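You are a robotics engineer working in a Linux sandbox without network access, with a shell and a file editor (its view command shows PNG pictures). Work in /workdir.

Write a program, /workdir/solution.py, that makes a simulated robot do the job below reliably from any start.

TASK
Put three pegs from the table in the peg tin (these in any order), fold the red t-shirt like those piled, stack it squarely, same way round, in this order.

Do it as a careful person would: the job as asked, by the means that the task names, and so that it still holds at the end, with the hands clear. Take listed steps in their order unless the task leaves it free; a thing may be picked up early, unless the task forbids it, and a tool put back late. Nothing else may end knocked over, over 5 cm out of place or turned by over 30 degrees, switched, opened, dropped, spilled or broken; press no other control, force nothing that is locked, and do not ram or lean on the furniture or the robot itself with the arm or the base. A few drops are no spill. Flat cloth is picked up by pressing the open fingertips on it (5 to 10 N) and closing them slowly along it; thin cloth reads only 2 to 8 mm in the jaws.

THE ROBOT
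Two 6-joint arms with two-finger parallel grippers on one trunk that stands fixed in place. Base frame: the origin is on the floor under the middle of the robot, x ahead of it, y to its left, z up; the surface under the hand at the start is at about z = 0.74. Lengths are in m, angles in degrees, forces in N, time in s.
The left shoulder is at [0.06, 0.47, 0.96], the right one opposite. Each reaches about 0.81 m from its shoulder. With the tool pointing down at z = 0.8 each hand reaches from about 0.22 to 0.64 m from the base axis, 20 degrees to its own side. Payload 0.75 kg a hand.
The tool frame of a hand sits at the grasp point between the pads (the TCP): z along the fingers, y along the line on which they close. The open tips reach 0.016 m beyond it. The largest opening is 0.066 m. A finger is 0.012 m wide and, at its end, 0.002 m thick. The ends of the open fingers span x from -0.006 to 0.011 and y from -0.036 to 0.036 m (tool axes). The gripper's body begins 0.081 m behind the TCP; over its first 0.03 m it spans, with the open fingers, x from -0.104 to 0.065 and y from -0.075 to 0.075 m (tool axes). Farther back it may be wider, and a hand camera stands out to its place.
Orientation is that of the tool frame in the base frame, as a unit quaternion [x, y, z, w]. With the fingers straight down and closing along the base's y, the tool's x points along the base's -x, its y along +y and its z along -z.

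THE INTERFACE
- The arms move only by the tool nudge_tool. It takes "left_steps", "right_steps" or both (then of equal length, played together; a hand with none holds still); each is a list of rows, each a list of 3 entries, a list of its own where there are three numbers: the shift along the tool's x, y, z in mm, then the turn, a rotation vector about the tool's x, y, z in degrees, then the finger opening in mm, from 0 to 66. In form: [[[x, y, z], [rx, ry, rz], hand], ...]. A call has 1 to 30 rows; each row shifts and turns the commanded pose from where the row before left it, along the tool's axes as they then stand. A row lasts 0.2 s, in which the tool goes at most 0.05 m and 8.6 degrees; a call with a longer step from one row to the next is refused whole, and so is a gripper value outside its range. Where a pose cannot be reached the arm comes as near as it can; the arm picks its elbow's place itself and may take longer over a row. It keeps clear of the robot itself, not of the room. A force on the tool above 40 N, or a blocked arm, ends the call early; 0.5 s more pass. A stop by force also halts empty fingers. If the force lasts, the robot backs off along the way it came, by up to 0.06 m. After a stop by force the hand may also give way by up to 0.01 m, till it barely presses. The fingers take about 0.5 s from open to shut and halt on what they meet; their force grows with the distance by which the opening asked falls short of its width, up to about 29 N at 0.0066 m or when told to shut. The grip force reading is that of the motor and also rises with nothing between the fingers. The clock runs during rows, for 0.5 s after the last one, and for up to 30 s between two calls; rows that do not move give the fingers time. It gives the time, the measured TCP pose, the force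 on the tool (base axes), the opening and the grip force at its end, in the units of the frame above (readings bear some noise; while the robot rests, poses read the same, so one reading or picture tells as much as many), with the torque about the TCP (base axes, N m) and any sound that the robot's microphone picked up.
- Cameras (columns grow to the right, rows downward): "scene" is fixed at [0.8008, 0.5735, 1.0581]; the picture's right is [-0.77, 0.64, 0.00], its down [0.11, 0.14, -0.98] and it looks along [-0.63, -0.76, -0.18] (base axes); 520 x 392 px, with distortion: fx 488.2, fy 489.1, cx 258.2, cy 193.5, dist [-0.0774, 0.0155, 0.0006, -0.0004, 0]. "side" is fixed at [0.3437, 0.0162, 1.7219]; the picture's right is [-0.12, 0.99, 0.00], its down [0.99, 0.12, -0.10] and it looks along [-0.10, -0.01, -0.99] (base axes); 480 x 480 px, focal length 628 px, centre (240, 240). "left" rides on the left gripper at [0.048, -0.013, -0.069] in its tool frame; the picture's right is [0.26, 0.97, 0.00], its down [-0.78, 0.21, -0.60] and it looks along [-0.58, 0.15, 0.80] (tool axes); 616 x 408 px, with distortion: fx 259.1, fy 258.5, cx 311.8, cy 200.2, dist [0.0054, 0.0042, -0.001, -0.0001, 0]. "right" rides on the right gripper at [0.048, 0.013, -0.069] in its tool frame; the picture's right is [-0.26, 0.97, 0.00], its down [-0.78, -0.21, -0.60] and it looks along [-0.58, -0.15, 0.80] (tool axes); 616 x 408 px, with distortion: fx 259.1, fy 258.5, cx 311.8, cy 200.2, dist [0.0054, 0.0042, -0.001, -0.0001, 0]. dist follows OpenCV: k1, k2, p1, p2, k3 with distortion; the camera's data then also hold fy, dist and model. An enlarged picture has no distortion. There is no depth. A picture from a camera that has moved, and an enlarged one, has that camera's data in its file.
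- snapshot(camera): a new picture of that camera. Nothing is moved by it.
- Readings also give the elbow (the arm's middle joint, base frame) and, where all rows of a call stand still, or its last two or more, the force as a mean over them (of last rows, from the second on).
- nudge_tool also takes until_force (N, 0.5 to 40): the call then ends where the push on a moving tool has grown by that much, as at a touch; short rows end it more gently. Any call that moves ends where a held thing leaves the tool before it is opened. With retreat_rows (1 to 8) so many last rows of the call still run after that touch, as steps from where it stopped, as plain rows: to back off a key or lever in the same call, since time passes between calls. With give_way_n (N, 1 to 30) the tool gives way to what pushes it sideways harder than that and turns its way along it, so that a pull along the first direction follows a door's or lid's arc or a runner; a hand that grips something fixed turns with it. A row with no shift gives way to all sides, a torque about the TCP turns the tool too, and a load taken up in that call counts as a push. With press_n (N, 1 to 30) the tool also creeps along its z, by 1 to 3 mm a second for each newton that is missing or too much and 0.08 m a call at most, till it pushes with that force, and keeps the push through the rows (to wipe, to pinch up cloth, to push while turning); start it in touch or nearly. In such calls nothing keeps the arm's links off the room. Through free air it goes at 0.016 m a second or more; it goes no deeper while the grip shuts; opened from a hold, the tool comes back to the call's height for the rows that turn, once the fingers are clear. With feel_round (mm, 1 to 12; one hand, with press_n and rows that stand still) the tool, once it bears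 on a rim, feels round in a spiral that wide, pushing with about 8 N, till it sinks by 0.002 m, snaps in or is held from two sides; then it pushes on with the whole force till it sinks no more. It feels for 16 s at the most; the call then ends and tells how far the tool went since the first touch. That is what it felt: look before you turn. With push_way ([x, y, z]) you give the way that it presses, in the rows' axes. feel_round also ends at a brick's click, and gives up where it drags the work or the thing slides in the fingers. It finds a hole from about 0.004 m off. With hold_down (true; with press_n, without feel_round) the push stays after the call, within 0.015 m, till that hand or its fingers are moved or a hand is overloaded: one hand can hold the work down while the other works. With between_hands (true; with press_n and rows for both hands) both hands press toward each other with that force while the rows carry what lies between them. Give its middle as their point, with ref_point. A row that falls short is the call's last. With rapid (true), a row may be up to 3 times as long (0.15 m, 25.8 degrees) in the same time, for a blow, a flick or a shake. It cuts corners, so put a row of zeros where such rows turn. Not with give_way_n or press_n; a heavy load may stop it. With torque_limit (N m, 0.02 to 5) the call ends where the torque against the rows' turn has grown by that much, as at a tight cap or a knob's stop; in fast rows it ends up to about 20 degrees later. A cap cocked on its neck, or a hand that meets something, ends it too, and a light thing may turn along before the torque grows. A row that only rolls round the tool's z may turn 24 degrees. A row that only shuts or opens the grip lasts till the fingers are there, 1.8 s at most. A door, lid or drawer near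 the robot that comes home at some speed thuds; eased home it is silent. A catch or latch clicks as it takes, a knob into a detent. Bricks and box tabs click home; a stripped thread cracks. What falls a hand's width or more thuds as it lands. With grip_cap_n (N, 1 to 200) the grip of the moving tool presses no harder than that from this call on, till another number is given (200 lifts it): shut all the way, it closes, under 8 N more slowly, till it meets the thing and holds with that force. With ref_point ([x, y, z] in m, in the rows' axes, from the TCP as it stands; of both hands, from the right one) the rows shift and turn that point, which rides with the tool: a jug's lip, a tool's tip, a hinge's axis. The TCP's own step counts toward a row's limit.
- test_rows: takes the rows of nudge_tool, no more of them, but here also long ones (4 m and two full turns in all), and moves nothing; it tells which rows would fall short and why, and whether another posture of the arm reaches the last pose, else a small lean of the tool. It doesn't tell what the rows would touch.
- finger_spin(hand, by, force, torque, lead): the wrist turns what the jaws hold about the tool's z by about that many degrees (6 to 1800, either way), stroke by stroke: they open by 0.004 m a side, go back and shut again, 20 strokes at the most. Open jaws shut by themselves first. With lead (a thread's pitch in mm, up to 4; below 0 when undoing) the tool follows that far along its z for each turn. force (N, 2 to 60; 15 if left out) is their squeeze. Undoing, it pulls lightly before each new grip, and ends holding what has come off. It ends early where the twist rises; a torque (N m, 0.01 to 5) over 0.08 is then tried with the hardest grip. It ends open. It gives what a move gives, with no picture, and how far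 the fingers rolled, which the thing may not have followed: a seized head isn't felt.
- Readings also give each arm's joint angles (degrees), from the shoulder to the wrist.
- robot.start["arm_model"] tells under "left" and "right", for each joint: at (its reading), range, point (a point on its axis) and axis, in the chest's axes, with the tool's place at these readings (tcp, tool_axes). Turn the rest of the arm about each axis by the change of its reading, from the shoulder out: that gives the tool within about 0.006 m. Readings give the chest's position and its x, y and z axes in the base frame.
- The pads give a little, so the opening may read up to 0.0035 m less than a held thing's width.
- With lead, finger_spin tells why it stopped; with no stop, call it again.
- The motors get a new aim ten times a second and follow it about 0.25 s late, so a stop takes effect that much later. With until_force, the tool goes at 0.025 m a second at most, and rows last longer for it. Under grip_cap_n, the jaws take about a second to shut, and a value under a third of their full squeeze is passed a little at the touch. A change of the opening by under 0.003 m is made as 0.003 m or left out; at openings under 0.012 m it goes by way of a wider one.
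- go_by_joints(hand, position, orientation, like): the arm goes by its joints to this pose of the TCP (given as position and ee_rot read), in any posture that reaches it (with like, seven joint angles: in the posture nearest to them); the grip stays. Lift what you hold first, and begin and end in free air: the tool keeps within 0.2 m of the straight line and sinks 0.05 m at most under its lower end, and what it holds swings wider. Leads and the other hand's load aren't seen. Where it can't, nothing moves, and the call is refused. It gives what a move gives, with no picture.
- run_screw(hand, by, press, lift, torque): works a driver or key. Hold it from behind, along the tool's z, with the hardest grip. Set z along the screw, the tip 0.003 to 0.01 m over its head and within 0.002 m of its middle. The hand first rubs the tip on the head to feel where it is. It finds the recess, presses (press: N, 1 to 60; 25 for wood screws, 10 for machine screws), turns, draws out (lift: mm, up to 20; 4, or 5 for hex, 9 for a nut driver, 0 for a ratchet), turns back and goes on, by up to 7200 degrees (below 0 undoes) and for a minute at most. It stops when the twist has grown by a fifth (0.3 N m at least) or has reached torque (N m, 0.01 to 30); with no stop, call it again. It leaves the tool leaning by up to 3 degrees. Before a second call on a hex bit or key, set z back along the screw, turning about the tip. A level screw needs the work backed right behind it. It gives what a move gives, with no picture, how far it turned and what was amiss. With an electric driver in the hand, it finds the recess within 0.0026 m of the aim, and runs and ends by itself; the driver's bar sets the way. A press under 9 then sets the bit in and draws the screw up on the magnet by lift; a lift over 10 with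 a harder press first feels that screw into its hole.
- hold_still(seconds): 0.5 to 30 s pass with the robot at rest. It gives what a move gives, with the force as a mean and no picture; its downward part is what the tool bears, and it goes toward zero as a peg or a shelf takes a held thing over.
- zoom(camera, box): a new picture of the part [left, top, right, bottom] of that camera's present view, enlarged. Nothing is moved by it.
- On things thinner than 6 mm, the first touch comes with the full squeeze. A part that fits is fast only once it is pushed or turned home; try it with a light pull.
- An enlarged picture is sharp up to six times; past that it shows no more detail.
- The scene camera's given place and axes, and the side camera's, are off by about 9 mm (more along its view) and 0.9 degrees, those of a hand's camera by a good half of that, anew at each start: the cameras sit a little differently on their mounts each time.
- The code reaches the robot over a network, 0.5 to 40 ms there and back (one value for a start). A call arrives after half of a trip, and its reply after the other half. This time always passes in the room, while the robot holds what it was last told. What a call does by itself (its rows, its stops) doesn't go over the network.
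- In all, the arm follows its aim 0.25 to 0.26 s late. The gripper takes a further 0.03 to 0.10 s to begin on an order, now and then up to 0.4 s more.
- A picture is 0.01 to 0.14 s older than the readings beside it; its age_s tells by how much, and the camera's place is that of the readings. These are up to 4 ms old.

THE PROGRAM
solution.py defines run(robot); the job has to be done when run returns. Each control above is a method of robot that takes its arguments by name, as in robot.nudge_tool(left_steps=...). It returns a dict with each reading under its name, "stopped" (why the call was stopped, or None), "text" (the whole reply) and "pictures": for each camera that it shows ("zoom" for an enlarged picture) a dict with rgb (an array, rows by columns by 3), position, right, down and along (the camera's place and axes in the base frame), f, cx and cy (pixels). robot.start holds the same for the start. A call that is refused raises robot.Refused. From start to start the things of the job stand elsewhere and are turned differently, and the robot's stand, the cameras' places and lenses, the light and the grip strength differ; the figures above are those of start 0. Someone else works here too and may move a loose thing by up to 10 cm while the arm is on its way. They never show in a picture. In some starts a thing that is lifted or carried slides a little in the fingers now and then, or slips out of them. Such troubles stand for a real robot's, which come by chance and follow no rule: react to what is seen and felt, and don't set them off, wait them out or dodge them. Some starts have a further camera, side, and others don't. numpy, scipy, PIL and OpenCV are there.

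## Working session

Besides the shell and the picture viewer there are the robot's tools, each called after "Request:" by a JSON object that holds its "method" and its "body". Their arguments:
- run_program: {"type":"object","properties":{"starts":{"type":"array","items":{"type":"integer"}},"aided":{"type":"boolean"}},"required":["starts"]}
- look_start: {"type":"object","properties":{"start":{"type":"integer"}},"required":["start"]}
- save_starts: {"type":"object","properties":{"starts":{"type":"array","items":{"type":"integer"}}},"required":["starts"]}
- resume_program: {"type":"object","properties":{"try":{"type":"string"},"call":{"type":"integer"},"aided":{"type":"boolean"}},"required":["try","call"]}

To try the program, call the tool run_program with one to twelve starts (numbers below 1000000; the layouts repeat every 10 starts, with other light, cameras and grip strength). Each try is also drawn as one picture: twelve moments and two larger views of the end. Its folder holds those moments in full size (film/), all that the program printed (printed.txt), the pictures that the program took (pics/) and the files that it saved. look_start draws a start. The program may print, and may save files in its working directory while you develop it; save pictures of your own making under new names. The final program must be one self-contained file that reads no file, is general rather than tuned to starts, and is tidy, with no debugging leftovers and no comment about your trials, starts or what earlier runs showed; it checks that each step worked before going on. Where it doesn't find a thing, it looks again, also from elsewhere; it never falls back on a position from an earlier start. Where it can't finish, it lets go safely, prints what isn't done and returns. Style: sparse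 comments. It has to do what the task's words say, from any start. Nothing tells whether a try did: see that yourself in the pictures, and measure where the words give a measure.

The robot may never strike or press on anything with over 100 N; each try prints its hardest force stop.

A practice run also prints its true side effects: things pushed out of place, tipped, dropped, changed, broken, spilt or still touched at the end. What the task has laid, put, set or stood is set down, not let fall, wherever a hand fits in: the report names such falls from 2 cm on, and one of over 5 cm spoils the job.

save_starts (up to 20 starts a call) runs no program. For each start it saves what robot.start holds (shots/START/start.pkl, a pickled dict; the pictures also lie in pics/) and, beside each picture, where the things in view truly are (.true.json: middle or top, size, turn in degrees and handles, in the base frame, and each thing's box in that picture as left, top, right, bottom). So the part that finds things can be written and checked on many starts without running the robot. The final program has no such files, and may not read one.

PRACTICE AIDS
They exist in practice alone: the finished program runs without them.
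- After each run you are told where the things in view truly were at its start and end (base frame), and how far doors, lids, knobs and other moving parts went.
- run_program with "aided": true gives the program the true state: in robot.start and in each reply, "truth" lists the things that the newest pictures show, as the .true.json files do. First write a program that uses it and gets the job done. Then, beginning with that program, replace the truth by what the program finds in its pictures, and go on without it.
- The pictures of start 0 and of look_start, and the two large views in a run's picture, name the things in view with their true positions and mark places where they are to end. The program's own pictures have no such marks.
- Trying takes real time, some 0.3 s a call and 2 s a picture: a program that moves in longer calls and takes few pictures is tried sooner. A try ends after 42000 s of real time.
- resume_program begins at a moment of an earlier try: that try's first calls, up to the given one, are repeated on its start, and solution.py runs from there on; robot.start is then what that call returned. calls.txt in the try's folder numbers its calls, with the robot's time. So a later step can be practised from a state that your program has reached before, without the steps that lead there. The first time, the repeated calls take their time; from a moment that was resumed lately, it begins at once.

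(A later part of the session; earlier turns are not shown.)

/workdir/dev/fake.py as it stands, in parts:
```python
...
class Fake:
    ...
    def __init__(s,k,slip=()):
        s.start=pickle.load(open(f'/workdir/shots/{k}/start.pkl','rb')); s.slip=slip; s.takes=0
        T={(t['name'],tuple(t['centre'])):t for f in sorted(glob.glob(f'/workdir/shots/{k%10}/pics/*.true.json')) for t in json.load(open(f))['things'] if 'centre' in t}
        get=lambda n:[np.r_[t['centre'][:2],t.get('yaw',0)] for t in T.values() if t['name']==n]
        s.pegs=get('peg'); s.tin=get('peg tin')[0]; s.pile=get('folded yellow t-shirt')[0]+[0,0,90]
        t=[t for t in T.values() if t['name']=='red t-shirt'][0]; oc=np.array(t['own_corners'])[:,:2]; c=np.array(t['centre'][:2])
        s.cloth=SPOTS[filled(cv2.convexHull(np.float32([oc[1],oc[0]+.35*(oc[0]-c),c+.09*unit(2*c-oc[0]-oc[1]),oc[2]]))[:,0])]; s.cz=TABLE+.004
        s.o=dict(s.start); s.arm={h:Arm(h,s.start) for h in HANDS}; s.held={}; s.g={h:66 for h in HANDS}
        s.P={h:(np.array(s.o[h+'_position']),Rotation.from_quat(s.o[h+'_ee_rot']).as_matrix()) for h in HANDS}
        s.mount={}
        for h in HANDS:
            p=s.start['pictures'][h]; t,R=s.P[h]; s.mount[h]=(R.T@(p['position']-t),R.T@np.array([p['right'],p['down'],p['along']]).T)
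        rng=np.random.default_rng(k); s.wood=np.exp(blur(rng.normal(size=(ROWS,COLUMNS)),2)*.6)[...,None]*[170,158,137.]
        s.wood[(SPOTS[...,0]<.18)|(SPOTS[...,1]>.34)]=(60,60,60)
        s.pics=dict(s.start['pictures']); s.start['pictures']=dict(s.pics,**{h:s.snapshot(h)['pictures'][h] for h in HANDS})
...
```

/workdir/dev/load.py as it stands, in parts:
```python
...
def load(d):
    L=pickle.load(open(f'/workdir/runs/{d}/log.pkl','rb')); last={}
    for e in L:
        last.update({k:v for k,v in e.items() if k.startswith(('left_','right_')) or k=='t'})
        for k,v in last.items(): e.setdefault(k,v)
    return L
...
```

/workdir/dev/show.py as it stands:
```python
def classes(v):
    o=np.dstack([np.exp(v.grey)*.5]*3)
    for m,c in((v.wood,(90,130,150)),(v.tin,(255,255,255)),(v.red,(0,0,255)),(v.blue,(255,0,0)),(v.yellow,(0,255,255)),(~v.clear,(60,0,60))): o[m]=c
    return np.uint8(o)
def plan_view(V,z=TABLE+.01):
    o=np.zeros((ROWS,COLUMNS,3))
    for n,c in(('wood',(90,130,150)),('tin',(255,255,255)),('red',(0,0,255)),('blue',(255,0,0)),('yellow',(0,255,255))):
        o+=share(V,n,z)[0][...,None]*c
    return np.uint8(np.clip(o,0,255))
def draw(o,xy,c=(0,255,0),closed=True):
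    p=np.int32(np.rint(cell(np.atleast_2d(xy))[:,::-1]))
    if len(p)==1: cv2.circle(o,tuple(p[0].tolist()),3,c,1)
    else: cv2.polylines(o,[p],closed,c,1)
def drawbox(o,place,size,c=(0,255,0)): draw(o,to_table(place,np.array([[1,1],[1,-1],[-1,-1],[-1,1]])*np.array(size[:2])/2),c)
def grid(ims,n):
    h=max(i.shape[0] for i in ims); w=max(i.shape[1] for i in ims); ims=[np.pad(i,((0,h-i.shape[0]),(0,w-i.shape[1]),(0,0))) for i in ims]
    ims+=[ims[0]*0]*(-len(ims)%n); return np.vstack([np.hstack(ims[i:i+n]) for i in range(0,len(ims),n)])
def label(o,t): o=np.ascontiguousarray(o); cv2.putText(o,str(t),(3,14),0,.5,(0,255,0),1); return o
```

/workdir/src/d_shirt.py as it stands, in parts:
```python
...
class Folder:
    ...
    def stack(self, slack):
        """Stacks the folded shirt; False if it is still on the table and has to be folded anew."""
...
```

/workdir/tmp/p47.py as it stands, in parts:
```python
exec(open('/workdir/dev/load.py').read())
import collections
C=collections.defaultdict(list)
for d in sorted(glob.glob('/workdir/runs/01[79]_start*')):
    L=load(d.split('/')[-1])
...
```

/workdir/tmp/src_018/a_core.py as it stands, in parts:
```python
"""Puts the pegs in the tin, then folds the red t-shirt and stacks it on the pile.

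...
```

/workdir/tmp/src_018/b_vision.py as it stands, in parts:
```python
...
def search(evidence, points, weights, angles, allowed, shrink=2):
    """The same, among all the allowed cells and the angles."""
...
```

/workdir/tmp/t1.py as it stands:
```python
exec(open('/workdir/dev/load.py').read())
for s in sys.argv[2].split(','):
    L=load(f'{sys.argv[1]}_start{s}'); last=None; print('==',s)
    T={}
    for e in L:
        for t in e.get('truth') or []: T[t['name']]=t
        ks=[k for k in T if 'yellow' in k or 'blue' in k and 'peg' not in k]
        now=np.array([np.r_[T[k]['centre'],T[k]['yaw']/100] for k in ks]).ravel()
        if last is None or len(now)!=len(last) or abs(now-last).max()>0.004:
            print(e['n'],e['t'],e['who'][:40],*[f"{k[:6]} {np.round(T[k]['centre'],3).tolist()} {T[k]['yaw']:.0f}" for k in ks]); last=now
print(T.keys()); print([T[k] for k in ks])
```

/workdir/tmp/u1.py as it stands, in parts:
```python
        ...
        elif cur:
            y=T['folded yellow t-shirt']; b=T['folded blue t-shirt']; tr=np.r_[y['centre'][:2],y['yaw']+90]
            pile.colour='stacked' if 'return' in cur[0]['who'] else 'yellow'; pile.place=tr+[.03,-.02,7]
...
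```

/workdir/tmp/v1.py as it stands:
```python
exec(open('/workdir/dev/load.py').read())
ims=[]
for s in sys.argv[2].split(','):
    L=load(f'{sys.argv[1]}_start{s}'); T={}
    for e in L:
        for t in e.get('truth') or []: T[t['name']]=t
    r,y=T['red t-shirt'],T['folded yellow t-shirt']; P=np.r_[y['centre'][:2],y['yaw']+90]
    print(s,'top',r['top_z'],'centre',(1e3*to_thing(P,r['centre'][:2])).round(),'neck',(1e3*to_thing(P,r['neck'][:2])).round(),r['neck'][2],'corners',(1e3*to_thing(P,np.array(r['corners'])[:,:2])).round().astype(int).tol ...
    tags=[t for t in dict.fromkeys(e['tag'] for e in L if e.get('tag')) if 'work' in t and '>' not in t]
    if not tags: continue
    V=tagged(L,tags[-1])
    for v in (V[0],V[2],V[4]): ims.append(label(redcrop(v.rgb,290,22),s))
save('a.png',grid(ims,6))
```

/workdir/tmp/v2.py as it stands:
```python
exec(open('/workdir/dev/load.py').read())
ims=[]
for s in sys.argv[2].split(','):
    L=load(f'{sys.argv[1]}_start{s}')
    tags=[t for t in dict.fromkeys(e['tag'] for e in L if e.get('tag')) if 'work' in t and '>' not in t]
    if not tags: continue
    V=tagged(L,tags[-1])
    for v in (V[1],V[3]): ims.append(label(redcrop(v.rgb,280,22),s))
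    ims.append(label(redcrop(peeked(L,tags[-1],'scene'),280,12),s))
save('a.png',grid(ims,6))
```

```bash
cd /workdir; python tmp/t1.py 019 40,41,45,47,48 | cut -c1-170 | grep -v "^\[\|dict_keys"; python tmp/v5.py 019 40,41,45,47,48; cp tmp/a.png tmp/b.png; python tmp/v2.py 019 40,41,45,47,48; python tmp/v1.py 019 40,41,45,47,48 >/dev/null; python tmp/v2.py 019 40,41,45,47,48
```

```text
== 40
0 0.0 __init__<<module><_run_code<_run_module_ folded [0.38, -0.444, 0.771] -89 folded [0.38, -0.453, 0.75] -92
257 286.7 slide_pile<fetch_pile<stack<work folded [0.38, -0.404, 0.771] -84 folded [0.382, -0.408, 0.75] -86
258 288.4 slide_pile<fetch_pile<stack<work folded [0.378, -0.316, 0.771] -84 folded [0.38, -0.319, 0.75] -86
259 290.8 slide_pile<fetch_pile<stack<work folded [0.377, -0.194, 0.771] -84 folded [0.378, -0.195, 0.75] -87
269 304.3 slide_pile<fetch_pile<stack<work folded [0.376, -0.174, 0.771] -84 folded [0.378, -0.175, 0.75] -86
270 305.7 slide_pile<fetch_pile<stack<work folded [0.374, -0.106, 0.771] -84 folded [0.376, -0.106, 0.75] -86
271 307.4 slide_pile<fetch_pile<stack<work folded [0.372, -0.013, 0.771] -84 folded [0.373, -0.012, 0.75] -87
280 322.4 pinch<take<take_end<stack folded [0.369, -0.013, 0.771] -85 folded [0.372, -0.012, 0.75] -87
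309 347.0 slide_pile<return_pile<<module><_run_cod folded [0.369, -0.036, 0.771] -89 folded [0.37, -0.037, 0.75] -91
310 348.4 slide_pile<return_pile<<module><_run_cod folded [0.372, -0.101, 0.771] -89 folded [0.374, -0.102, 0.75] -91
311 350.2 slide_pile<return_pile<<module><_run_cod folded [0.376, -0.192, 0.771] -89 folded [0.378, -0.193, 0.75] -91
321 364.5 slide_pile<return_pile<<module><_run_cod folded [0.378, -0.237, 0.771] -88 folded [0.38, -0.238, 0.75] -91
322 366.0 slide_pile<return_pile<<module><_run_cod folded [0.382, -0.32, 0.771] -88 folded [0.385, -0.321, 0.75] -90
323 368.2 slide_pile<return_pile<<module><_run_cod folded [0.389, -0.44, 0.771] -89 folded [0.391, -0.441, 0.75] -91
== 41
0 0.0 __init__<<module><_run_code<_run_module_ folded [0.427, -0.459, 0.771] -95 folded [0.425, -0.472, 0.75] -97
287 324.3 slide_pile<fetch_pile<stack<work folded [0.431, -0.413, 0.771] -87 folded [0.433, -0.419, 0.75] -89
288 326.0 slide_pile<fetch_pile<stack<work folded [0.428, -0.313, 0.771] -80 folded [0.43, -0.313, 0.75] -82
289 328.5 slide_pile<fetch_pile<stack<work folded [0.409, -0.18, 0.771] -71 folded [0.411, -0.183, 0.75] -73
290 330.0 slide_pile<fetch_pile<stack<work folded [0.408, -0.179, 0.771] -72 folded [0.41, -0.181, 0.75] -74
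299 342.9 slide_pile<fetch_pile<stack<work folded [0.402, -0.154, 0.771] -73 folded [0.403, -0.155, 0.75] -75
300 344.2 slide_pile<fetch_pile<stack<work folded [0.389, -0.094, 0.771] -78 folded [0.39, -0.092, 0.75] -80
301 346.0 slide_pile<fetch_pile<stack<work folded [0.39, 0.004, 0.771] -89 folded [0.39, -0.001, 0.75] -90
310 361.0 pinch<take<take_end<stack folded [0.38, 0.001, 0.77] -86 folded [0.385, 0.0, 0.75] -90
339 386.3 slide_pile<return_pile<<module><_run_cod folded [0.38, -0.026, 0.771] -88 folded [0.385, -0.027, 0.75] -92
340 387.6 slide_pile<return_pile<<module><_run_cod folded [0.385, -0.097, 0.771] -84 folded [0.393, -0.095, 0.75] -87
341 389.4 slide_pile<return_pile<<module><_run_cod folded [0.401, -0.196, 0.771] -78 folded [0.408, -0.187, 0.75] -81
351 403.9 slide_pile<return_pile<<module><_run_cod folded [0.409, -0.234, 0.771] -80 folded [0.416, -0.225, 0.75] -83
352 405.6 slide_pile<return_pile<<module><_run_cod folded [0.421, -0.326, 0.771] -86 folded [0.429, -0.322, 0.75] -89
353 408.0 slide_pile<return_pile<<module><_run_cod folded [0.423, -0.454, 0.771] -94 folded [0.429, -0.458, 0.75] -97
== 45
0 0.0 __init__<<module><_run_code<_run_module_ folded [0.403, -0.425, 0.771] -77 folded [0.405, -0.428, 0.75] -79
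296 327.0 slide_pile<fetch_pile<stack<work folded [0.394, -0.378, 0.771] -75 folded [0.396, -0.38, 0.75] -77
297 328.9 slide_pile<fetch_pile<stack<work folded [0.379, -0.281, 0.771] -80 folded [0.381, -0.281, 0.75] -82
298 331.4 slide_pile<fetch_pile<stack<work folded [0.375, -0.134, 0.771] -88 folded [0.374, -0.138, 0.75] -91
308 344.8 slide_pile<fetch_pile<stack<work folded [0.376, -0.116, 0.771] -89 folded [0.375, -0.12, 0.75] -91
309 346.2 slide_pile<fetch_pile<stack<work folded [0.38, -0.053, 0.771] -90 folded [0.379, -0.058, 0.75] -93
310 347.9 slide_pile<fetch_pile<stack<work folded [0.387, 0.029, 0.771] -92 folded [0.386, 0.024, 0.75] -94
348 388.8 slide_pile<return_pile<<module><_run_cod folded [0.384, -0.004, 0.771] -96 folded [0.383, -0.01, 0.75] -98
349 390.6 slide_pile<return_pile<<module><_run_cod folded [0.378, -0.085, 0.771] -93 folded [0.378, -0.089, 0.75] -96
350 393.0 slide_pile<return_pile<<module><_run_cod folded [0.38, -0.21, 0.771] -89 folded [0.38, -0.211, 0.75] -92
360 407.7 slide_pile<return_pile<<module><_run_cod folded [0.381, -0.256, 0.771] -87 folded [0.383, -0.256, 0.75] -90
361 409.0 slide_pile<return_pile<<module><_run_cod folded [0.387, -0.323, 0.771] -85 folded [0.39, -0.321, 0.75] -87
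362 410.8 slide_pile<return_pile<<module><_run_cod folded [0.401, -0.423, 0.771] -81 folded [0.404, -0.417, 0.75] -83
== 47
0 0.0 __init__<<module><_run_code<_run_module_ folded [0.37, -0.382, 0.771] -79 folded [0.372, -0.384, 0.75] -82
254 281.5 slide_pile<fetch_pile<stack<work folded [0.364, -0.349, 0.771] -77 folded [0.366, -0.35, 0.75] -80
255 283.0 slide_pile<fetch_pile<stack<work folded [0.357, -0.275, 0.771] -82 folded [0.359, -0.277, 0.75] -85
256 284.7 slide_pile<fetch_pile<stack<work folded [0.359, -0.169, 0.771] -91 folded [0.358, -0.176, 0.75] -93
266 297.8 slide_pile<fetch_pile<stack<work folded [0.361, -0.149, 0.771] -91 folded [0.36, -0.155, 0.75] -94
267 299.1 slide_pile<fetch_pile<stack<work folded [0.368, -0.08, 0.771] -91 folded [0.367, -0.086, 0.75] -94
268 300.8 slide_pile<fetch_pile<stack<work folded [0.377, 0.014, 0.771] -91 folded [0.376, 0.009, 0.75] -94
277 315.7 pinch<take<take_end<stack folded [0.373, 0.013, 0.771] -92 folded [0.375, 0.009, 0.75] -94
306 340.1 slide_pile<return_pile<<module><_run_cod folded [0.37, -0.016, 0.771] -96 folded [0.373, -0.023, 0.75] -98
307 341.6 slide_pile<return_pile<<module><_run_cod folded [0.37, -0.087, 0.771] -96 folded [0.373, -0.092, 0.75] -97
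308 343.3 slide_pile<return_pile<<module><_run_cod folded [0.367, -0.195, 0.771] -97 folded [0.372, -0.183, 0.75] -96
309 344.8 slide_pile<return_pile<<module><_run_cod folded [0.36, -0.187, 0.771] -97 folded [0.366, -0.167, 0.75] -95
318 358.0 slide_pile<return_pile<<module><_run_cod folded [0.358, -0.23, 0.771] -97 folded [0.363, -0.209, 0.75] -95
319 359.5 slide_pile<return_pile<<module><_run_cod folded [0.36, -0.306, 0.771] -92 folded [0.364, -0.281, 0.75] -90
320 361.3 slide_pile<return_pile<<module><_run_cod folded [0.375, -0.393, 0.771] -84 folded [0.376, -0.363, 0.75] -82
== 48
0 0.0 __init__<<module><_run_code<_run_module_ folded [0.466, -0.4, 0.771] -72 folded [0.468, -0.405, 0.75] -74
257 282.5 slide_pile<fetch_pile<stack<work folded [0.455, -0.369, 0.771] -67 folded [0.457, -0.377, 0.75] -70
258 284.0 slide_pile<fetch_pile<stack<work folded [0.431, -0.296, 0.771] -68 folded [0.433, -0.302, 0.75] -71
259 285.8 slide_pile<fetch_pile<stack<work folded [0.402, -0.194, 0.771] -70 folded [0.403, -0.197, 0.75] -73
269 299.8 slide_pile<fetch_pile<stack<work folded [0.395, -0.169, 0.771] -72 folded [0.396, -0.17, 0.75] -75
270 301.1 slide_pile<fetch_pile<stack<work folded [0.381, -0.11, 0.771] -77 folded [0.383, -0.108, 0.75] -79
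271 302.9 slide_pile<fetch_pile<stack<work folded [0.382, -0.015, 0.771] -84 folded [0.383, -0.017, 0.75] -86
305 340.9 pinch<take<take_end<stack folded [0.371, -0.009, 0.78] -89 folded [0.347, -0.049, 0.75] -91
308 342.6 pinch<take<take_end<stack folded [0.37, -0.011, 0.771] -90 folded [0.347, -0.049, 0.75] -91
334 366.1 slide_pile<return_pile<<module><_run_cod folded [0.373, -0.032, 0.771] -88 folded [0.348, -0.051, 0.75] -91
335 367.4 slide_pile<return_pile<<module><_run_cod folded [0.381, -0.099, 0.771] -83 folded [0.355, -0.105, 0.75] -88
336 369.2 slide_pile<return_pile<<module><_run_cod folded [0.396, -0.189, 0.771] -77 folded [0.37, -0.195, 0.75] -80
346 383.9 slide_pile<return_pile<<module><_run_cod folded [0.404, -0.221, 0.771] -77 folded [0.378, -0.226, 0.75] -79
347 385.5 slide_pile<return_pile<<module><_run_cod folded [0.426, -0.299, 0.771] -77 folded [0.4, -0.304, 0.75] -78
348 387.2 slide_pile<return_pile<<module><_run_cod folded [0.453, -0.397, 0.771] -77 folded [0.427, -0.401, 0.75] -78
40 pile err [ 2. -2.] 2.0 seen [-4. -3.  1.  1.] true corners [  4. -10.  -1.   4.] box [0.228 0.19 ] turn -0.4 fill 0.909
41 pile err [6. 3.] -2.0 seen [ 1. -0. -0. -5.] true corners [ -3. -10. -11. -15.] box [0.232 0.186] turn -0.6 fill 0.879
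45 pile err [-9. -1.] 0.8 seen [13. 13.  0. 12.] true corners [10. -5.  1. 14.] box [0.244 0.216] turn 0.3 fill 0.888
47 pile err [-3. -5.] 0.3 seen [-7.  1.  1. -2.] true corners [-15. -12.   0.  -3.] box [0.221 0.183] turn 4.0 fill 0.921
48 pile err [ 2. -4.] 5.9 seen [-6.  7.  4.  2.] true corners [ 4. 10. -4.  9.] box [0.23  0.199] turn 2.2 fill 0.89
```

View /workdir/tmp/a.png

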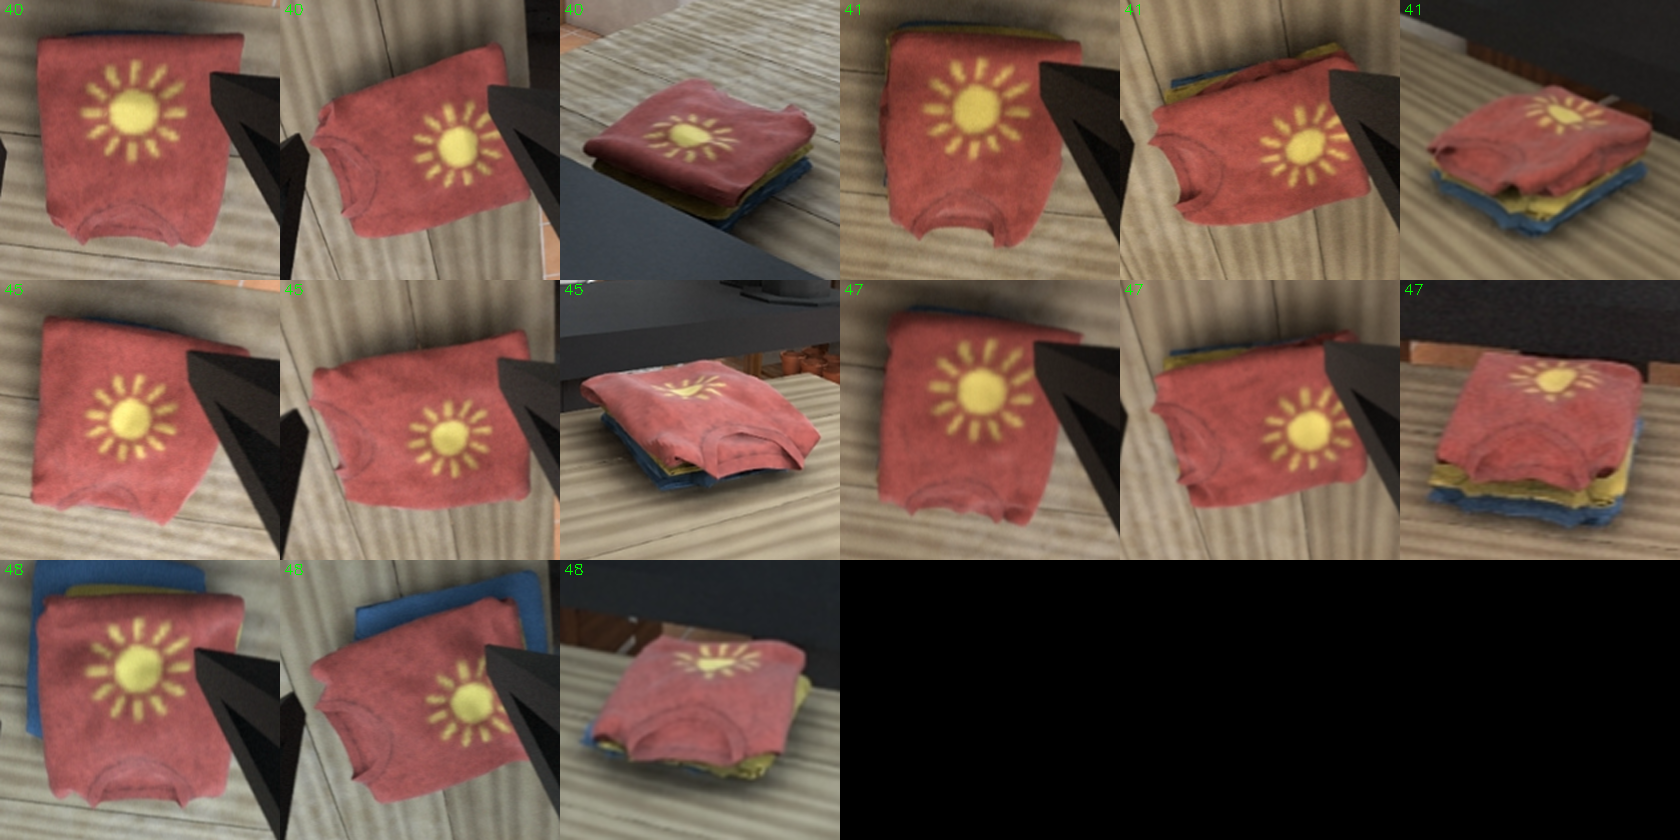

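View /workdir/tmp/b.png

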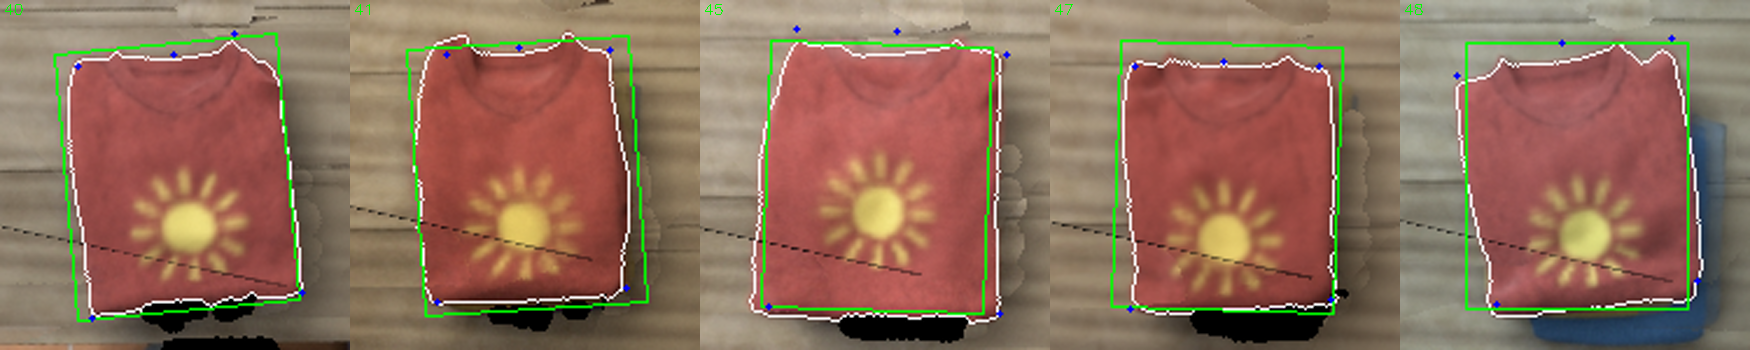

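```bash
cd /workdir; for s in 47 41; do grep -n "return_pile" -A1 runs/019_start$s/log.txt | grep -v "^--\|seek_pile" | grep -A1 "slide_pile<return" | grep -v "^--" | paste - - | cut -c1-230 | sed 's/slide_pile<return_pile<<module><_run_code//' ; done; echo; sed -n '/#271 /,/#312 /p' runs/019_start48/log.txt | cut -c1-200 | grep -v "seek_pile\|^SEE" | head -120
```

```text
445:#304  rows 11 t 338.1 real 3985  	446-     l [0.38, 0.129, 0.769] [-94.0, -2.0, -22.0] e [4.0, -1.0, 7.0] F [2.1, -1.9, 0.9] w 63.8 
448:#305  rows 2 t 339.0 real 3988  	449-     l [0.375, 0.13, 0.742] [-94.0, -2.0, -22.0] e [4.0, -2.0, 6.0] F [0.6, -1.9, 2.1] w 63.8
450:#306  rows 3 t 340.1 real 4006  	451-     l [0.371, 0.076, 0.743] [-94.0, -2.0, -22.0] e [1.0, 3.0, 2.0] F [-4.1, 5.4, 2.0] w 63.8
452:#307  rows 5 t 341.6 real 4055  	453-     l [0.369, 0.002, 0.747] [-94.0, -2.0, -22.0] e [8.0, 5.0, 4.0] F [-3.5, 7.2, 4.3] w 63.8
454:#308  rows 6 t 343.3 real 4119  	455-     l [0.354, -0.106, 0.745] [-94.0, -2.0, -22.0] e [18.0, 3.0, 14.0] F [-4.2, 9.2, 8.7] w 63.8
456:#309  rows 5 t 344.8 real 4169  	457-     l [0.357, -0.066, 0.855] [-94.0, -2.0, -22.0] e [-0.0, -1.0, -11.0] F [5.9, -9.5, -1.1] w 63.8
465:#316  rows 26 t 355.9 real 4213  	466-     l [0.3, 0.3, 1.05] [-0.0, -0.0, -0.0] e [1.0, -2.0, -1.0] F [4.8, -3.0, 3.1] w 63.8 
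468:#317  rows 2 t 356.8 real 4218  	469-     r [0.339, -0.071, 0.744] [-94.0, -2.0, -22.0] e [8.0, 3.0, 5.0] F [0.5, 1.4, 2.0] w 66.0
470:#318  rows 3 t 358.0 real 4252  	471-     r [0.329, -0.124, 0.744] [-92.0, -1.0, -22.0] e [1.0, 10.0, 1.0] F [4.1, 9.1, 2.9] w 66.0
472:#319  rows 5 t 359.5 real 4305  	473-     r [0.328, -0.196, 0.748] [-86.0, 1.0, -22.0] e [2.0, 4.0, -3.0] F [3.5, 4.9, -0.8] w 66.0
474:#320  rows 6 t 361.3 real 4360  	475-     r [0.326, -0.288, 0.752] [-78.0, 4.0, -22.0] e [3.0, 4.0, -3.0] F [1.7, 4.9, -3.2] w 66.0
476:#321  rows 5 t 362.8 real 4370  	477-     r [0.324, -0.248, 0.862] [-78.0, 4.0, -22.0] e [2.0, -3.0, -6.0] F [0.2, 0.3, -3.1] w 66.0
489:#337  rows 11 t 384.2 real 4402  	490-     l [0.375, 0.124, 0.769] [-89.0, 0.0, -22.0] e [6.0, -0.0, 10.0] F [0.8, 0.1, 2.6] w 65.8 
492:#338  rows 2 t 385.2 real 4405  	493-     l [0.369, 0.124, 0.739] [-89.0, 0.0, -22.0] e [6.0, -2.0, 9.0] F [1.2, 0.0, 2.3] w 65.8
494:#339  rows 3 t 386.3 real 4424  	495-     l [0.367, 0.072, 0.74] [-87.0, 1.0, -22.0] e [3.0, 3.0, 5.0] F [-3.7, 6.0, 1.5] w 65.8
496:#340  rows 4 t 387.6 real 4462  	497-     l [0.368, -0.0, 0.744] [-83.0, 3.0, -22.0] e [3.0, 3.0, 4.0] F [-4.4, 6.4, 2.6] w 65.8
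498:#341  rows 6 t 389.4 real 4519  	499-     l [0.375, -0.102, 0.745] [-77.0, 5.0, -21.0] e [8.0, 4.0, 6.0] F [-5.1, 11.6, 3.1] w 65.8
500:#342  rows 5 t 390.9 real 4536  	501-     l [0.371, -0.062, 0.855] [-77.0, 5.0, -21.0] e [-2.0, -1.0, -10.0] F [3.2, -6.6, -3.0] w 65.8
509:#349  rows 23 t 401.5 real 4576  	510-     l [0.3, 0.3, 1.05] [-0.0, -0.0, -0.0] e [-1.0, -1.0, -0.0] F [2.4, -3.4, 1.3] w 65.8 
512:#350  rows 2 t 402.4 real 4580  	513-     r [0.381, -0.079, 0.746] [-77.0, 5.0, -21.0] e [5.0, 1.0, 3.0] F [2.2, 1.3, 1.1] w 63.5
514:#351  rows 4 t 403.9 real 4604  	515-     r [0.398, -0.139, 0.746] [-80.0, 4.0, -22.0] e [1.0, 6.0, -3.0] F [1.5, 3.7, -0.9] w 66.1
516:#352  rows 6 t 405.6 real 4651  	517-     r [0.423, -0.229, 0.752] [-85.0, 2.0, -22.0] e [-2.0, 5.0, -8.0] F [5.5, 5.6, -3.3] w 66.1
518:#353  rows 9 t 408.0 real 4718  	519-     r [0.442, -0.36, 0.757] [-93.0, -1.0, -22.0] e [-1.0, 7.0, -6.0] F [5.4, 4.0, -3.0] w 66.1
520:#354  rows 5 t 409.5 real 4736  	521-     r [0.439, -0.32, 0.867] [-93.0, -1.0, -22.0] e [-1.0, -3.0, -11.0] F [-0.6, -0.3, -3.2] w 66.1

#271 slide_pile<fetch_pile<stack<work rows 6 t 302.9 real 3519  
     r [0.36, -0.104, 0.754] [93.0, -1.0, 22.0] e [9.0, -9.0, 4.0] F [-3.2, -8.0, 6.4] w 65.8
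#272 slide_pile<fetch_pile<stack<work rows 5 t 304.5 real 3527  
     r [0.367, -0.143, 0.864] [93.0, -1.0, 22.0] e [-5.0, -2.0, -9.0] F [-1.1, 0.2, -3.5] w 65.8
     l [0.324, 0.292, 1.04] [-83.0, 0.0, 0.0] e [-4.0, 3.0, -1.0] F [-4.9, 1.9, -3.4] w 66.0 
     r [0.268, -0.045, 1.02] [22.0, -14.0, -6.0] e [1.0, -2.0, -1.0] F [-5.6, -9.2, -3.2] w 65.8
     l [0.324, 0.292, 1.04] [-83.0, 0.0, 0.0] e [-3.0, 2.0, -1.0] F [-3.7, 1.4, -3.2] w 66.0 
     r [0.364, -0.108, 1.02] [92.0, 1.0, -15.0] e [-4.0, 3.0, 1.0] F [0.4, -0.3, 1.3] w 65.8
PUSH from [0.372, -0.015, 3.154] skew 2.788 goal [0.356, -0.012, 2.923] -> None
#279 take<take_end<stack<work rows 25 t 315.9 real 3571  
     l [0.504, 0.076, 0.803] [-84.0, 2.0, -18.0] e [2.0, -0.0, 8.0] F [1.3, -1.1, 1.5] w 41.1 
     r [0.515, -0.07, 0.803] [-84.0, -2.0, 18.0] e [-0.0, 2.0, 6.0] F [1.6, 0.9, 1.6] w 40.8
#280 pinch<take<take_end<stack rows 6 t 318.2 real 3637  
     l [0.502, 0.076, 0.726] [-84.0, 2.0, -18.0] e [8.0, -6.0, 21.0] F [-8.3, 5.8, 14.6] w 40.6 
     r [0.516, -0.072, 0.728] [-84.0, -2.0, 18.0] e [6.0, 7.0, 19.0] F [-1.1, -0.4, 11.6] w 42.4
#283 pinch<take<take_end<stack rows 6 t 320.0 real 3708  
     l [0.519, 0.078, 0.73] [-84.0, 2.0, -18.0] e [2.0, -12.0, 17.0] F [-7.2, 4.4, 11.1] w 7.3 
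     r [0.532, -0.07, 0.732] [-84.0, -2.0, 18.0] e [1.0, 10.0, 16.0] F [-9.8, -6.0, 11.8] w 8.1
TAKE take_end<stack<work<<module> ({left:([0.499, 0.076] [0.995, 0.1]), right:([0.51, -0.07] [0.995, 0.1])} 0.026 0.042 20 {left:-84.289, right:-84.289} 0.06 0.002) -> {left:[0.521, 0.078, 0.743, -84.
FAULT (draw_onto_pile 0 0.55 (left)) 5
#287 draw_onto_pile<stack<work<<module> rows 10 t 323.8 real 3825 FAILED None 
     l [0.41, 0.066, 0.903] [-84.0, 2.0, -20.0] e [96.0, 22.0, -56.0] F [9.6, -6.6, -2.2] w 0.0 
     r [0.422, -0.084, 0.903] [-84.0, -2.0, 20.0] e [97.0, 13.0, -97.0] F [9.1, 6.1, -3.1] w 5.7
   PEEK 10.see_packet>draw_onto_pile1 {centre:(0.588 0.004 0.76), top_z:0.817, own_corners:((0.628 0.033 0.755) (0.632 0.003 0.749) (0.609 -0.007 0.754) (0.587 0.0 0.755)), lies_open:0.26, neck:(0.707
#289 draw_onto_pile<stack<work<<module> rows 2 t 324.7 real 3852  
     l [0.521, 0.078, 0.863] [-84.0, 2.0, -18.0] e [1.0, 3.0, 0.0] F [-10.0, 6.5, -0.4] w 0.0 
     r [0.532, -0.068, 0.773] [-84.0, -2.0, 18.0] e [-4.0, 2.0, -0.0] F [-10.8, -7.1, 1.1] w 5.7
   PEEK 10.see_packet>draw_onto_pile2 {centre:(0.588 0.004 0.756), top_z:0.784, own_corners:((0.628 0.033 0.755) (0.632 0.003 0.749) (0.609 -0.007 0.754) (0.587 0.0 0.755)), lies_open:0.27, neck:(0.70
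#291 put_down<draw_onto_pile<stack<work rows 2 t 325.7 real 3888  
     l [0.52, 0.075, 0.845] [-84.0, 2.0, -18.0] e [5.0, 0.0, 7.0] F [0.6, -1.1, 1.8] w 0.0 
     r [0.536, -0.07, 0.756] [-84.0, -2.0, 18.0] e [-4.0, 3.0, 3.0] F [-10.2, -7.3, 4.3] w 5.7
#292 let_go<put_down<draw_onto_pile<stack rows 6 t 327.5 real 3948  
     l [0.506, 0.073, 0.93] [-84.0, 2.0, -18.0] e [-2.0, 3.0, -17.0] F [-2.0, 2.4, -2.7] w 19.2 
     r [0.522, -0.071, 0.841] [-84.0, -2.0, 18.0] e [-2.0, -5.0, -20.0] F [-1.3, -1.3, -3.1] w 24.7
#293 see<see_packet<stack<work rows 12 t 330.6 real 3959  
     l [0.27, 0.146, 1.07] [0.0, -8.0, -0.0] e [4.0, -1.0, -3.0] F [5.3, -7.1, 2.9] w 66.0 
     r [0.27, -0.134, 1.07] [-0.0, -8.0, 0.0] e [1.0, -0.0, -11.0] F [0.7, 0.2, -3.5] w 66.0
#296 see<see_packet<stack<work rows 4 t 332.0 real 3967  
     l [0.4, 0.146, 1.04] [0.0, -8.0, -0.0] e [-2.0, 3.0, -2.0] F [-7.5, 6.0, -5.0] w 66.0 
     r [0.4, -0.134, 1.04] [-0.0, -8.0, 0.0] e [-4.0, 0.0, -2.0] F [-7.0, -6.5, -3.9] w 66.0
#299 see<see_packet<stack<work rows 6 t 333.9 real 3979  
     l [0.36, 0.166, 1.02] [-45.0, -6.0, 6.0] e [3.0, 0.0, -4.0] F [7.0, -6.3, 3.0] w 66.0 
     r [0.36, -0.154, 1.02] [45.0, -6.0, -6.0] e [2.0, 0.0, -7.0] F [7.1, 7.5, 2.1] w 66.0
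   PEEK 11.see_packet {centre:(0.587 0.004 0.755), top_z:0.779, own_corners:((0.628 0.033 0.755) (0.633 0.003 0.749) (0.609 -0.007 0.754) (0.587 0.0 0.755)), lies_open:0.27, neck:(0.707 0.018 0.742)}
NEAT True [-0.015, 0.002] fill 0.902 True
#304 take<take_end<stack<work rows 19 t 339.1 real 4000  
     l [0.487, 0.063, 0.801] [-80.0, 1.0, -6.0] e [3.0, -5.0, 4.0] F [3.7, -2.5, 2.6] w 39.0 
     r [0.507, -0.081, 0.804] [-80.0, -5.0, 30.0] e [0.0, 3.0, 4.0] F [-0.1, 0.5, 2.2] w 40.3
#305 pinch<take<take_end<stack rows 6 t 340.9 real 4040  
     l [0.485, 0.069, 0.728] [-80.0, 1.0, -6.0] e [10.0, -1.0, 17.0] F [-3.4, 5.2, 11.2] w 38.7 
     r [0.507, -0.084, 0.732] [-80.0, -5.0, 30.0] e [2.0, 5.0, 17.0] F [-7.6, -4.5, 11.5] w 39.8
#308 pinch<take<take_end<stack rows 6 t 342.6 real 4137  
     l [0.5, 0.072, 0.732] [-80.0, 1.0, -6.0] e [2.0, -9.0, 13.0] F [-9.6, 6.0, 8.7] w 7.5 
     r [0.523, -0.081, 0.736] [-80.0, -5.0, 30.0] e [1.0, 8.0, 13.0] F [-4.7, -1.7, 9.9] w 8.1
TAKE take_end<stack<work<<module> ({left:([0.483, 0.063] [0.984, 0.176]), right:([0.503, -0.081] [0.984, 0.176])} 0.024 0.04 20 {left:-79.875, right:-79.875} 0.06 0.002) -> {left:[0.503, 0.066, 0.741,
#311 draw_onto_pile<stack<work<<module> rows 9 t 345.1 real 4253  
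     l [0.409, 0.061, 0.903] [-82.0, 2.0, -20.0] e [-1.0, -0.0, -7.0] F [6.8, -5.7, -1.5] w 7.0 
     r [0.425, -0.087, 0.903] [-82.0, -2.0, 20.0] e [0.0, -1.0, -9.0] F [6.9, 6.1, -0.3] w 7.0
   PEEK 11.see_packet>draw_onto_pile1 {centre:(0.465 -0.006 0.83), top_z:0.923, own_corners:((0.493 0.023 0.787) (0.491 -0.011 0.78) (0.477 -0.019 0.801) (0.462 -0.013 0.814)), lies_open:0.18, neck:(0
#313 draw_onto_pile<stack<work<<module> rows 3 t 346.2 real 4308  
     l [0.34, 0.056, 0.898] [-83.0, 2.0, -20.0] e [3.0, 0.0, -6.0] F [5.5, -5.4, -1.1] w 7.0 
     r [0.353, -0.092, 0.898] [-83.0, -2.0, 20.0] e [1.0, -0.0, -9.0] F [6.2, 4.9, -1.1] w 7.0
   PEEK 11.see_packet>draw_onto_pile2 {centre:(0.404 -0.012 0.832), top_z:0.919, own_corners:((0.434 0.013 0.794) (0.435 -0.016 0.79) (0.415 -0.025 0.802) (0.399 -0.019 0.813)), lies_open:0.2, neck:(0
#315 draw_onto_pile<stack<work<<module> rows 2 t 347.3 real 4367  
     l [0.304, 0.054, 0.856] [-84.0, 1.0, -20.0] e [5.0, -1.0, 1.0] F [3.1, -2.8, -0.5] w 7.0 
     r [0.315, -0.095, 0.856] [-84.0, -1.0, 20.0] e [1.0, -1.0, -8.0] F [5.2, 5.3, -1.7] w 7.0
   PEEK 11.see_packet>draw_onto_pile3 {centre:(0.384 -0.015 0.813), top_z:0.884, own_corners:((0.426 0.01 0.794) (0.428 -0.018 0.789) (0.406 -0.027 0.794) (0.388 -0.021 0.798)), lies_open:0.24, neck:(
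#317 draw_onto_pile<stack<work<<module> rows 2 t 348.3 real 4420  
     l [0.282, 0.052, 0.813] [-84.0, 1.0, -20.0] e [6.0, -2.0, 6.0] F [0.5, -1.1, 2.4] w 7.0 
     r [0.292, -0.097, 0.813] [-84.0, -1.0, 20.0] e [5.0, -1.0, 5.0] F [-0.1, 0.4, 1.8] w 7.0
   PEEK 11.see_packet>draw_onto_pile4 {centre:(0.373 -0.017 0.801), top_z:0.847, own_corners:((0.421 0.007 0.795) (0.424 -0.02 0.79) (0.4 -0.029 0.794) (0.382 -0.024 0.795)), lies_open:0.26, neck:(0.4
#319 put_down<draw_onto_pile<stack<work rows 2 t 349.2 real 4467  
     l [0.268, 0.054, 0.793] [-84.0, 1.0, -20.0] e [7.0, -3.0, 7.0] F [0.2, -0.9, 2.3] w 7.0 
     r [0.278, -0.096, 0.794] [-84.0, -1.0, 20.0] e [6.0, -1.0, 5.0] F [0.5, 1.5, 3.6] w 7.0
#320 let_go<put_down<draw_onto_pile<stack rows 6 t 351.5 real 4531  
     l [0.254, 0.053, 0.878] [-84.0, 1.0, -20.0] e [-2.0, 5.0, -8.0] F [0.2, 0.6, -3.6] w 26.5 
     r [0.264, -0.097, 0.879] [-84.0, -1.0, 20.0] e [1.0, -5.0, -10.0] F [0.7, 1.2, -4.1] w 26.3
#321 stacked_squarely<work<<module><_run_code rows 14 t 354.8 real 4541  
     l [0.329, 0.285, 1.04] [-82.0, 0.0, 0.0] e [-1.0, 0.0, -8.0] F [0.3, -0.7, -3.4] w 66.0 
     r [0.279, -0.05, 1.02] [21.0, -14.0, -5.0] e [2.0, -2.0, -1.0] F [-5.6, -8.9, -3.5] w 63.4
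#324 stacked_squarely<work<<module><_run_code rows 10 t 357.6 real 4553  
     l [0.329, 0.285, 1.04] [-82.0, 0.0, 0.0] e [-1.0, 1.0, -6.0] F [-0.8, 0.2, -2.1] w 66.0 
     r [0.373, -0.115, 1.02] [91.0, 0.0, -15.0] e [-3.0, 2.0, 0.0] F [-3.8, -5.1, -0.9] w 63.4
#327 stacked_squarely<work<<module><_run_code rows 13 t 360.9 real 4566  
     l [0.329, 0.285, 1.04] [-82.0, 0.0, 0.0] e [-0.0, 1.0, -5.0] F [-0.4, 0.1, -2.2] w 66.0 
     r [0.392, 0.005, 1.07] [-0.0, 0.0, 26.0] e [-1.0, 3.0, -13.0] F [8.2, 9.9, 3.9] w 63.4
   PEEK 12.work {centre:(0.364 -0.018 0.796), top_z:0.818, own_corners:((0.415 0.006 0.796) (0.419 -0.022 0.79) (0.395 -0.031 0.794) (0.376 -0.024 0.794)), lies_open:0.29, neck:(0.484 0.002 0.783)}
PUSH from [0.372, -0.015, 3.154] skew 2.788 goal [0.454, -0.403, 16.367] -> ([0.401, -0.193, 15.154] left [0.355, 0.105, 0.749, -86.846, 1.211, -21.967] [0.364, -0.098, 0.749, -74.846, 5.751, -21.235]
#332 slide_pile<return_pile<<module><_run_code rows 11 t 364.0 real 4582  
     l [0.355, 0.105, 0.769] [-87.0, 1.0, -22.0] e [3.0, -4.0, 6.0] F [1.2, -0.9, 2.1] w 66.0 
     r [0.3, -0.3, 1.05] [-0.0, 0.0, -0.0] e [1.0, 5.0, -0.0] F [3.9, 4.3, 2.3] w 63.4
#333 slide_pile<return_pile<<module><_run_code rows 2 t 365.0 real 4586  
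     l [0.352, 0.108, 0.743] [-87.0, 1.0, -22.0] e [4.0, -5.0, 7.0] F [2.2, -1.4, 2.4] w 66.0
#334 slide_pile<return_pile<<module><_run_code rows 3 t 366.1 real 4604  
     l [0.351, 0.059, 0.742] [-85.0, 2.0, -22.0] e [2.0, 3.0, 2.0] F [-4.0, 6.1, 2.4] w 66.0
#335 slide_pile<return_pile<<module><_run_code rows 4 t 367.4 real 4641  
     l [0.354, -0.009, 0.747] [-81.0, 4.0, -22.0] e [3.0, 4.0, 1.0] F [-5.0, 7.6, 2.3] w 66.0
#336 slide_pile<return_pile<<module><_run_code rows 6 t 369.2 real 4691  
     l [0.361, -0.102, 0.748] [-75.0, 6.0, -21.0] e [2.0, 5.0, 0.0] F [-7.1, 11.4, 0.5] w 66.0
#337 slide_pile<return_pile<<module><_run_code rows 5 t 370.8 real 4720  
     l [0.356, -0.063, 0.858] [-75.0, 6.0, -21.0] e [-1.0, -0.0, -11.0] F [4.0, -8.7, -2.2] w 66.0
     l [0.34, 0.17, 1.04] [-81.0, -0.0, -0.0] e [1.0, -2.0, -8.0] F [2.5, -3.6, -0.3] w 66.0 
     r [0.301, -0.2, 1.02] [4.0, -15.0, -1.0] e [0.0, -4.0, 0.0] F [-4.3, -5.1, -2.8] w 63.4
     l [0.34, 0.17, 1.04] [-81.0, -0.0, -0.0] e [1.0, -1.0, -7.0] F [1.7, -1.9, -1.5] w 66.0 
     r [0.373, -0.289, 1.02] [74.0, -4.0, -14.0] e [-4.0, 2.0, 3.0] F [-2.2, -1.2, 0.0] w 63.4
PUSH from [0.395, -0.201, 15.154] skew 1.882 goal [0.454, -0.403, 17.273] -> ([0.45, -0.404, 15.154] right [0.363, -0.085, 0.749, -74.846, 5.751, -21.235] [0.424, -0.307, 0.749, -74.846, 5.751, -21.23
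#344 slide_pile<return_pile<<module><_run_code rows 23 t 381.4 real 4756  
     l [0.3, 0.3, 1.05] [0.0, 0.0, 0.0] e [1.0, 0.0, -1.0] F [5.0, -1.8, 2.9] w 66.0 
     r [0.363, -0.085, 0.769] [-75.0, 6.0, -21.0] e [4.0, -1.0, 4.0] F [1.1, 1.2, 2.6] w 63.4
#345 slide_pile<return_pile<<module><_run_code rows 2 t 382.3 real 4759  
     r [0.359, -0.084, 0.745] [-75.0, 6.0, -21.0] e [6.0, -1.0, 4.0] F [0.4, 1.0, 1.8] w 63.4
#346 slide_pile<return_pile<<module><_run_code rows 3 t 383.9 real 4791  
     r [0.371, -0.136, 0.745] [-75.0, 6.0, -21.0] e [-3.0, 5.0, -2.0] F [2.9, 7.0, 1.3] w 66.0
#347 slide_pile<return_pile<<module><_run_code rows 5 t 385.5 real 4830  
     r [0.399, -0.21, 0.751] [-75.0, 6.0, -21.0] e [-3.0, 2.0, -5.0] F [3.9, 6.1, -3.9] w 66.0
#348 slide_pile<return_pile<<module><_run_code rows 6 t 387.2 real 4874  
     r [0.426, -0.309, 0.754] [-75.0, 6.0, -21.0] e [-2.0, 4.0, -4.0] F [3.9, 4.9, -3.5] w 66.0
#349 slide_pile<return_pile<<module><_run_code rows 5 t 388.8 real 4903  
     r [0.416, -0.27, 0.864] [-75.0, 6.0, -21.0] e [-2.0, -4.0, -7.0] F [0.3, -0.5, -2.6] w 66.0
     l [0.36, 0.17, 1.04] [-81.0, -0.0, -0.0] e [0.0, 4.0, 0.0] F [-6.7, 5.7, -3.5] w 66.0 
```

```bash
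cd /workdir; cat > tmp/g1.py <<'E'
exec(open('/workdir/dev/load.py').read())
import re
for d in sorted(glob.glob('/workdir/runs/01[79]_start*')):
    n=d.split('/')[-1]; txt=open(d+'/log.txt').read()
    if 'draw_onto_pile' not in txt: continue
    L=load(n); T={}; rows=[]
    first=next(e['n'] for e in L if e['who'].startswith('take<take_end<stack'))
    for e in L:
        for t in e.get('truth') or []: T[t['name']]=t
        if e['n']==first: y0=dict(T['folded yellow t-shirt']); b0=dict(T['folded blue t-shirt']); r0=dict(T['red t-shirt'])
        if e['who'].startswith('draw_onto') and e['n']>first: y1=T['folded yellow t-shirt']; b1=T['folded blue t-shirt']; break
    pre=txt[:txt.index('take<take_end<stack')]
    P=[l for l in pre.split('\n') if l.startswith('PUSH')]
    print(n[-11:],'true',np.round(y0['centre'][:2],3),round(y0['yaw']+90),'moved',(1e3*(np.array(y1['centre'])-y0['centre'])[:2]).round(),(1e3*(np.array(b1['centre'])-b0['centre'])[:2]).round(), re.search(r'TAKE take_end<stack.*?\(\{(.*?)\}',txt).group(1))
    for l in P[-3:]: print('     ',re.sub(r' (left|right) .*',r' \1',l)[5:150])
E
python tmp/g1.py
```

```text
019_start40 true [ 0.372 -0.013] 6 moved [-3.  0.] [-1.  0.] left:([0.494, 0.077] [0.997, 0.071]), right:([0.504, -0.066] [0.997, 0.071])
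      from [0.381, -0.445, 2.288] skew 0.0 goal [0.351, -0.006, 4.086] -> ([0.37, -0.185, 2.288] right
      from [0.376, -0.196, 2.288] skew 4.331 goal [0.351, -0.006, -0.245] -> ([0.368, -0.006, 2.288] right
      from [0.371, -0.015, 2.288] skew 4.714 goal [0.351, -0.006, -0.628] -> None
019_start41 true [0.39  0.004] 1 moved [-10.  -3.] [-5.  1.] left:([0.51, 0.08] [1.0, -0.0]), right:([0.512, -0.054] [1.0, -0.0])
      from [0.426, -0.456, -3.159] skew 0.0 goal [0.362, 0.013, 0.0] -> ([0.392, -0.168, 16.841] right
      from [0.406, -0.179, 16.841] skew 2.519 goal [0.362, 0.013, -2.519] -> ([0.377, 0.009, 0.841] right
      from [0.386, 0.004, 0.841] skew 1.184 goal [0.362, 0.013, -1.184] -> None
019_start45 true [0.387 0.029] -2 moved [0. 0.] [0. 0.] left:([0.524, 0.104] [0.996, -0.086]), right:([0.51, -0.06] [0.996, -0.086])
      from [0.394, -0.426, 13.862] skew 0.0 goal [0.369, 0.035, -4.927] -> ([0.363, -0.128, -2.138] right
      from [0.366, -0.135, -2.138] skew 4.608 goal [0.369, 0.035, -9.535] -> ([0.379, 0.035, -6.138] right
      from [0.378, 0.028, -6.138] skew 4.91 goal [0.369, 0.035, -9.837] -> None
019_start47 true [0.377 0.014] -1 moved [-4. -1.] [-1. -1.] left:([0.5, 0.082] [1.0, -0.0]), right:([0.504, -0.054] [1.0, -0.0])
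      from [0.36, -0.388, 11.519] skew 0.0 goal [0.352, 0.014, 0.0] -> ([0.346, -0.168, -4.481] right
      from [0.35, -0.174, -4.481] skew 4.478 goal [0.352, 0.014, -4.478] -> ([0.365, 0.015, -4.481] right
      from [0.37, 0.008, -4.481] skew 2.802 goal [0.352, 0.014, -2.802] -> None
019_start48 true [ 0.382 -0.014] 6 moved [-1.  0.] [0. 1.] left:([0.499, 0.076] [0.995, 0.1]), right:([0.51, -0.07] [0.995, 0.1])
      from [0.454, -0.403, 19.154] skew 0.0 goal [0.356, -0.012, 5.711] -> ([0.389, -0.193, 15.154] right
      from [0.391, -0.195, 15.154] skew 4.766 goal [0.356, -0.012, 0.945] -> ([0.361, -0.008, 3.154] right
      from [0.372, -0.015, 3.154] skew 2.788 goal [0.356, -0.012, 2.923] -> None
```

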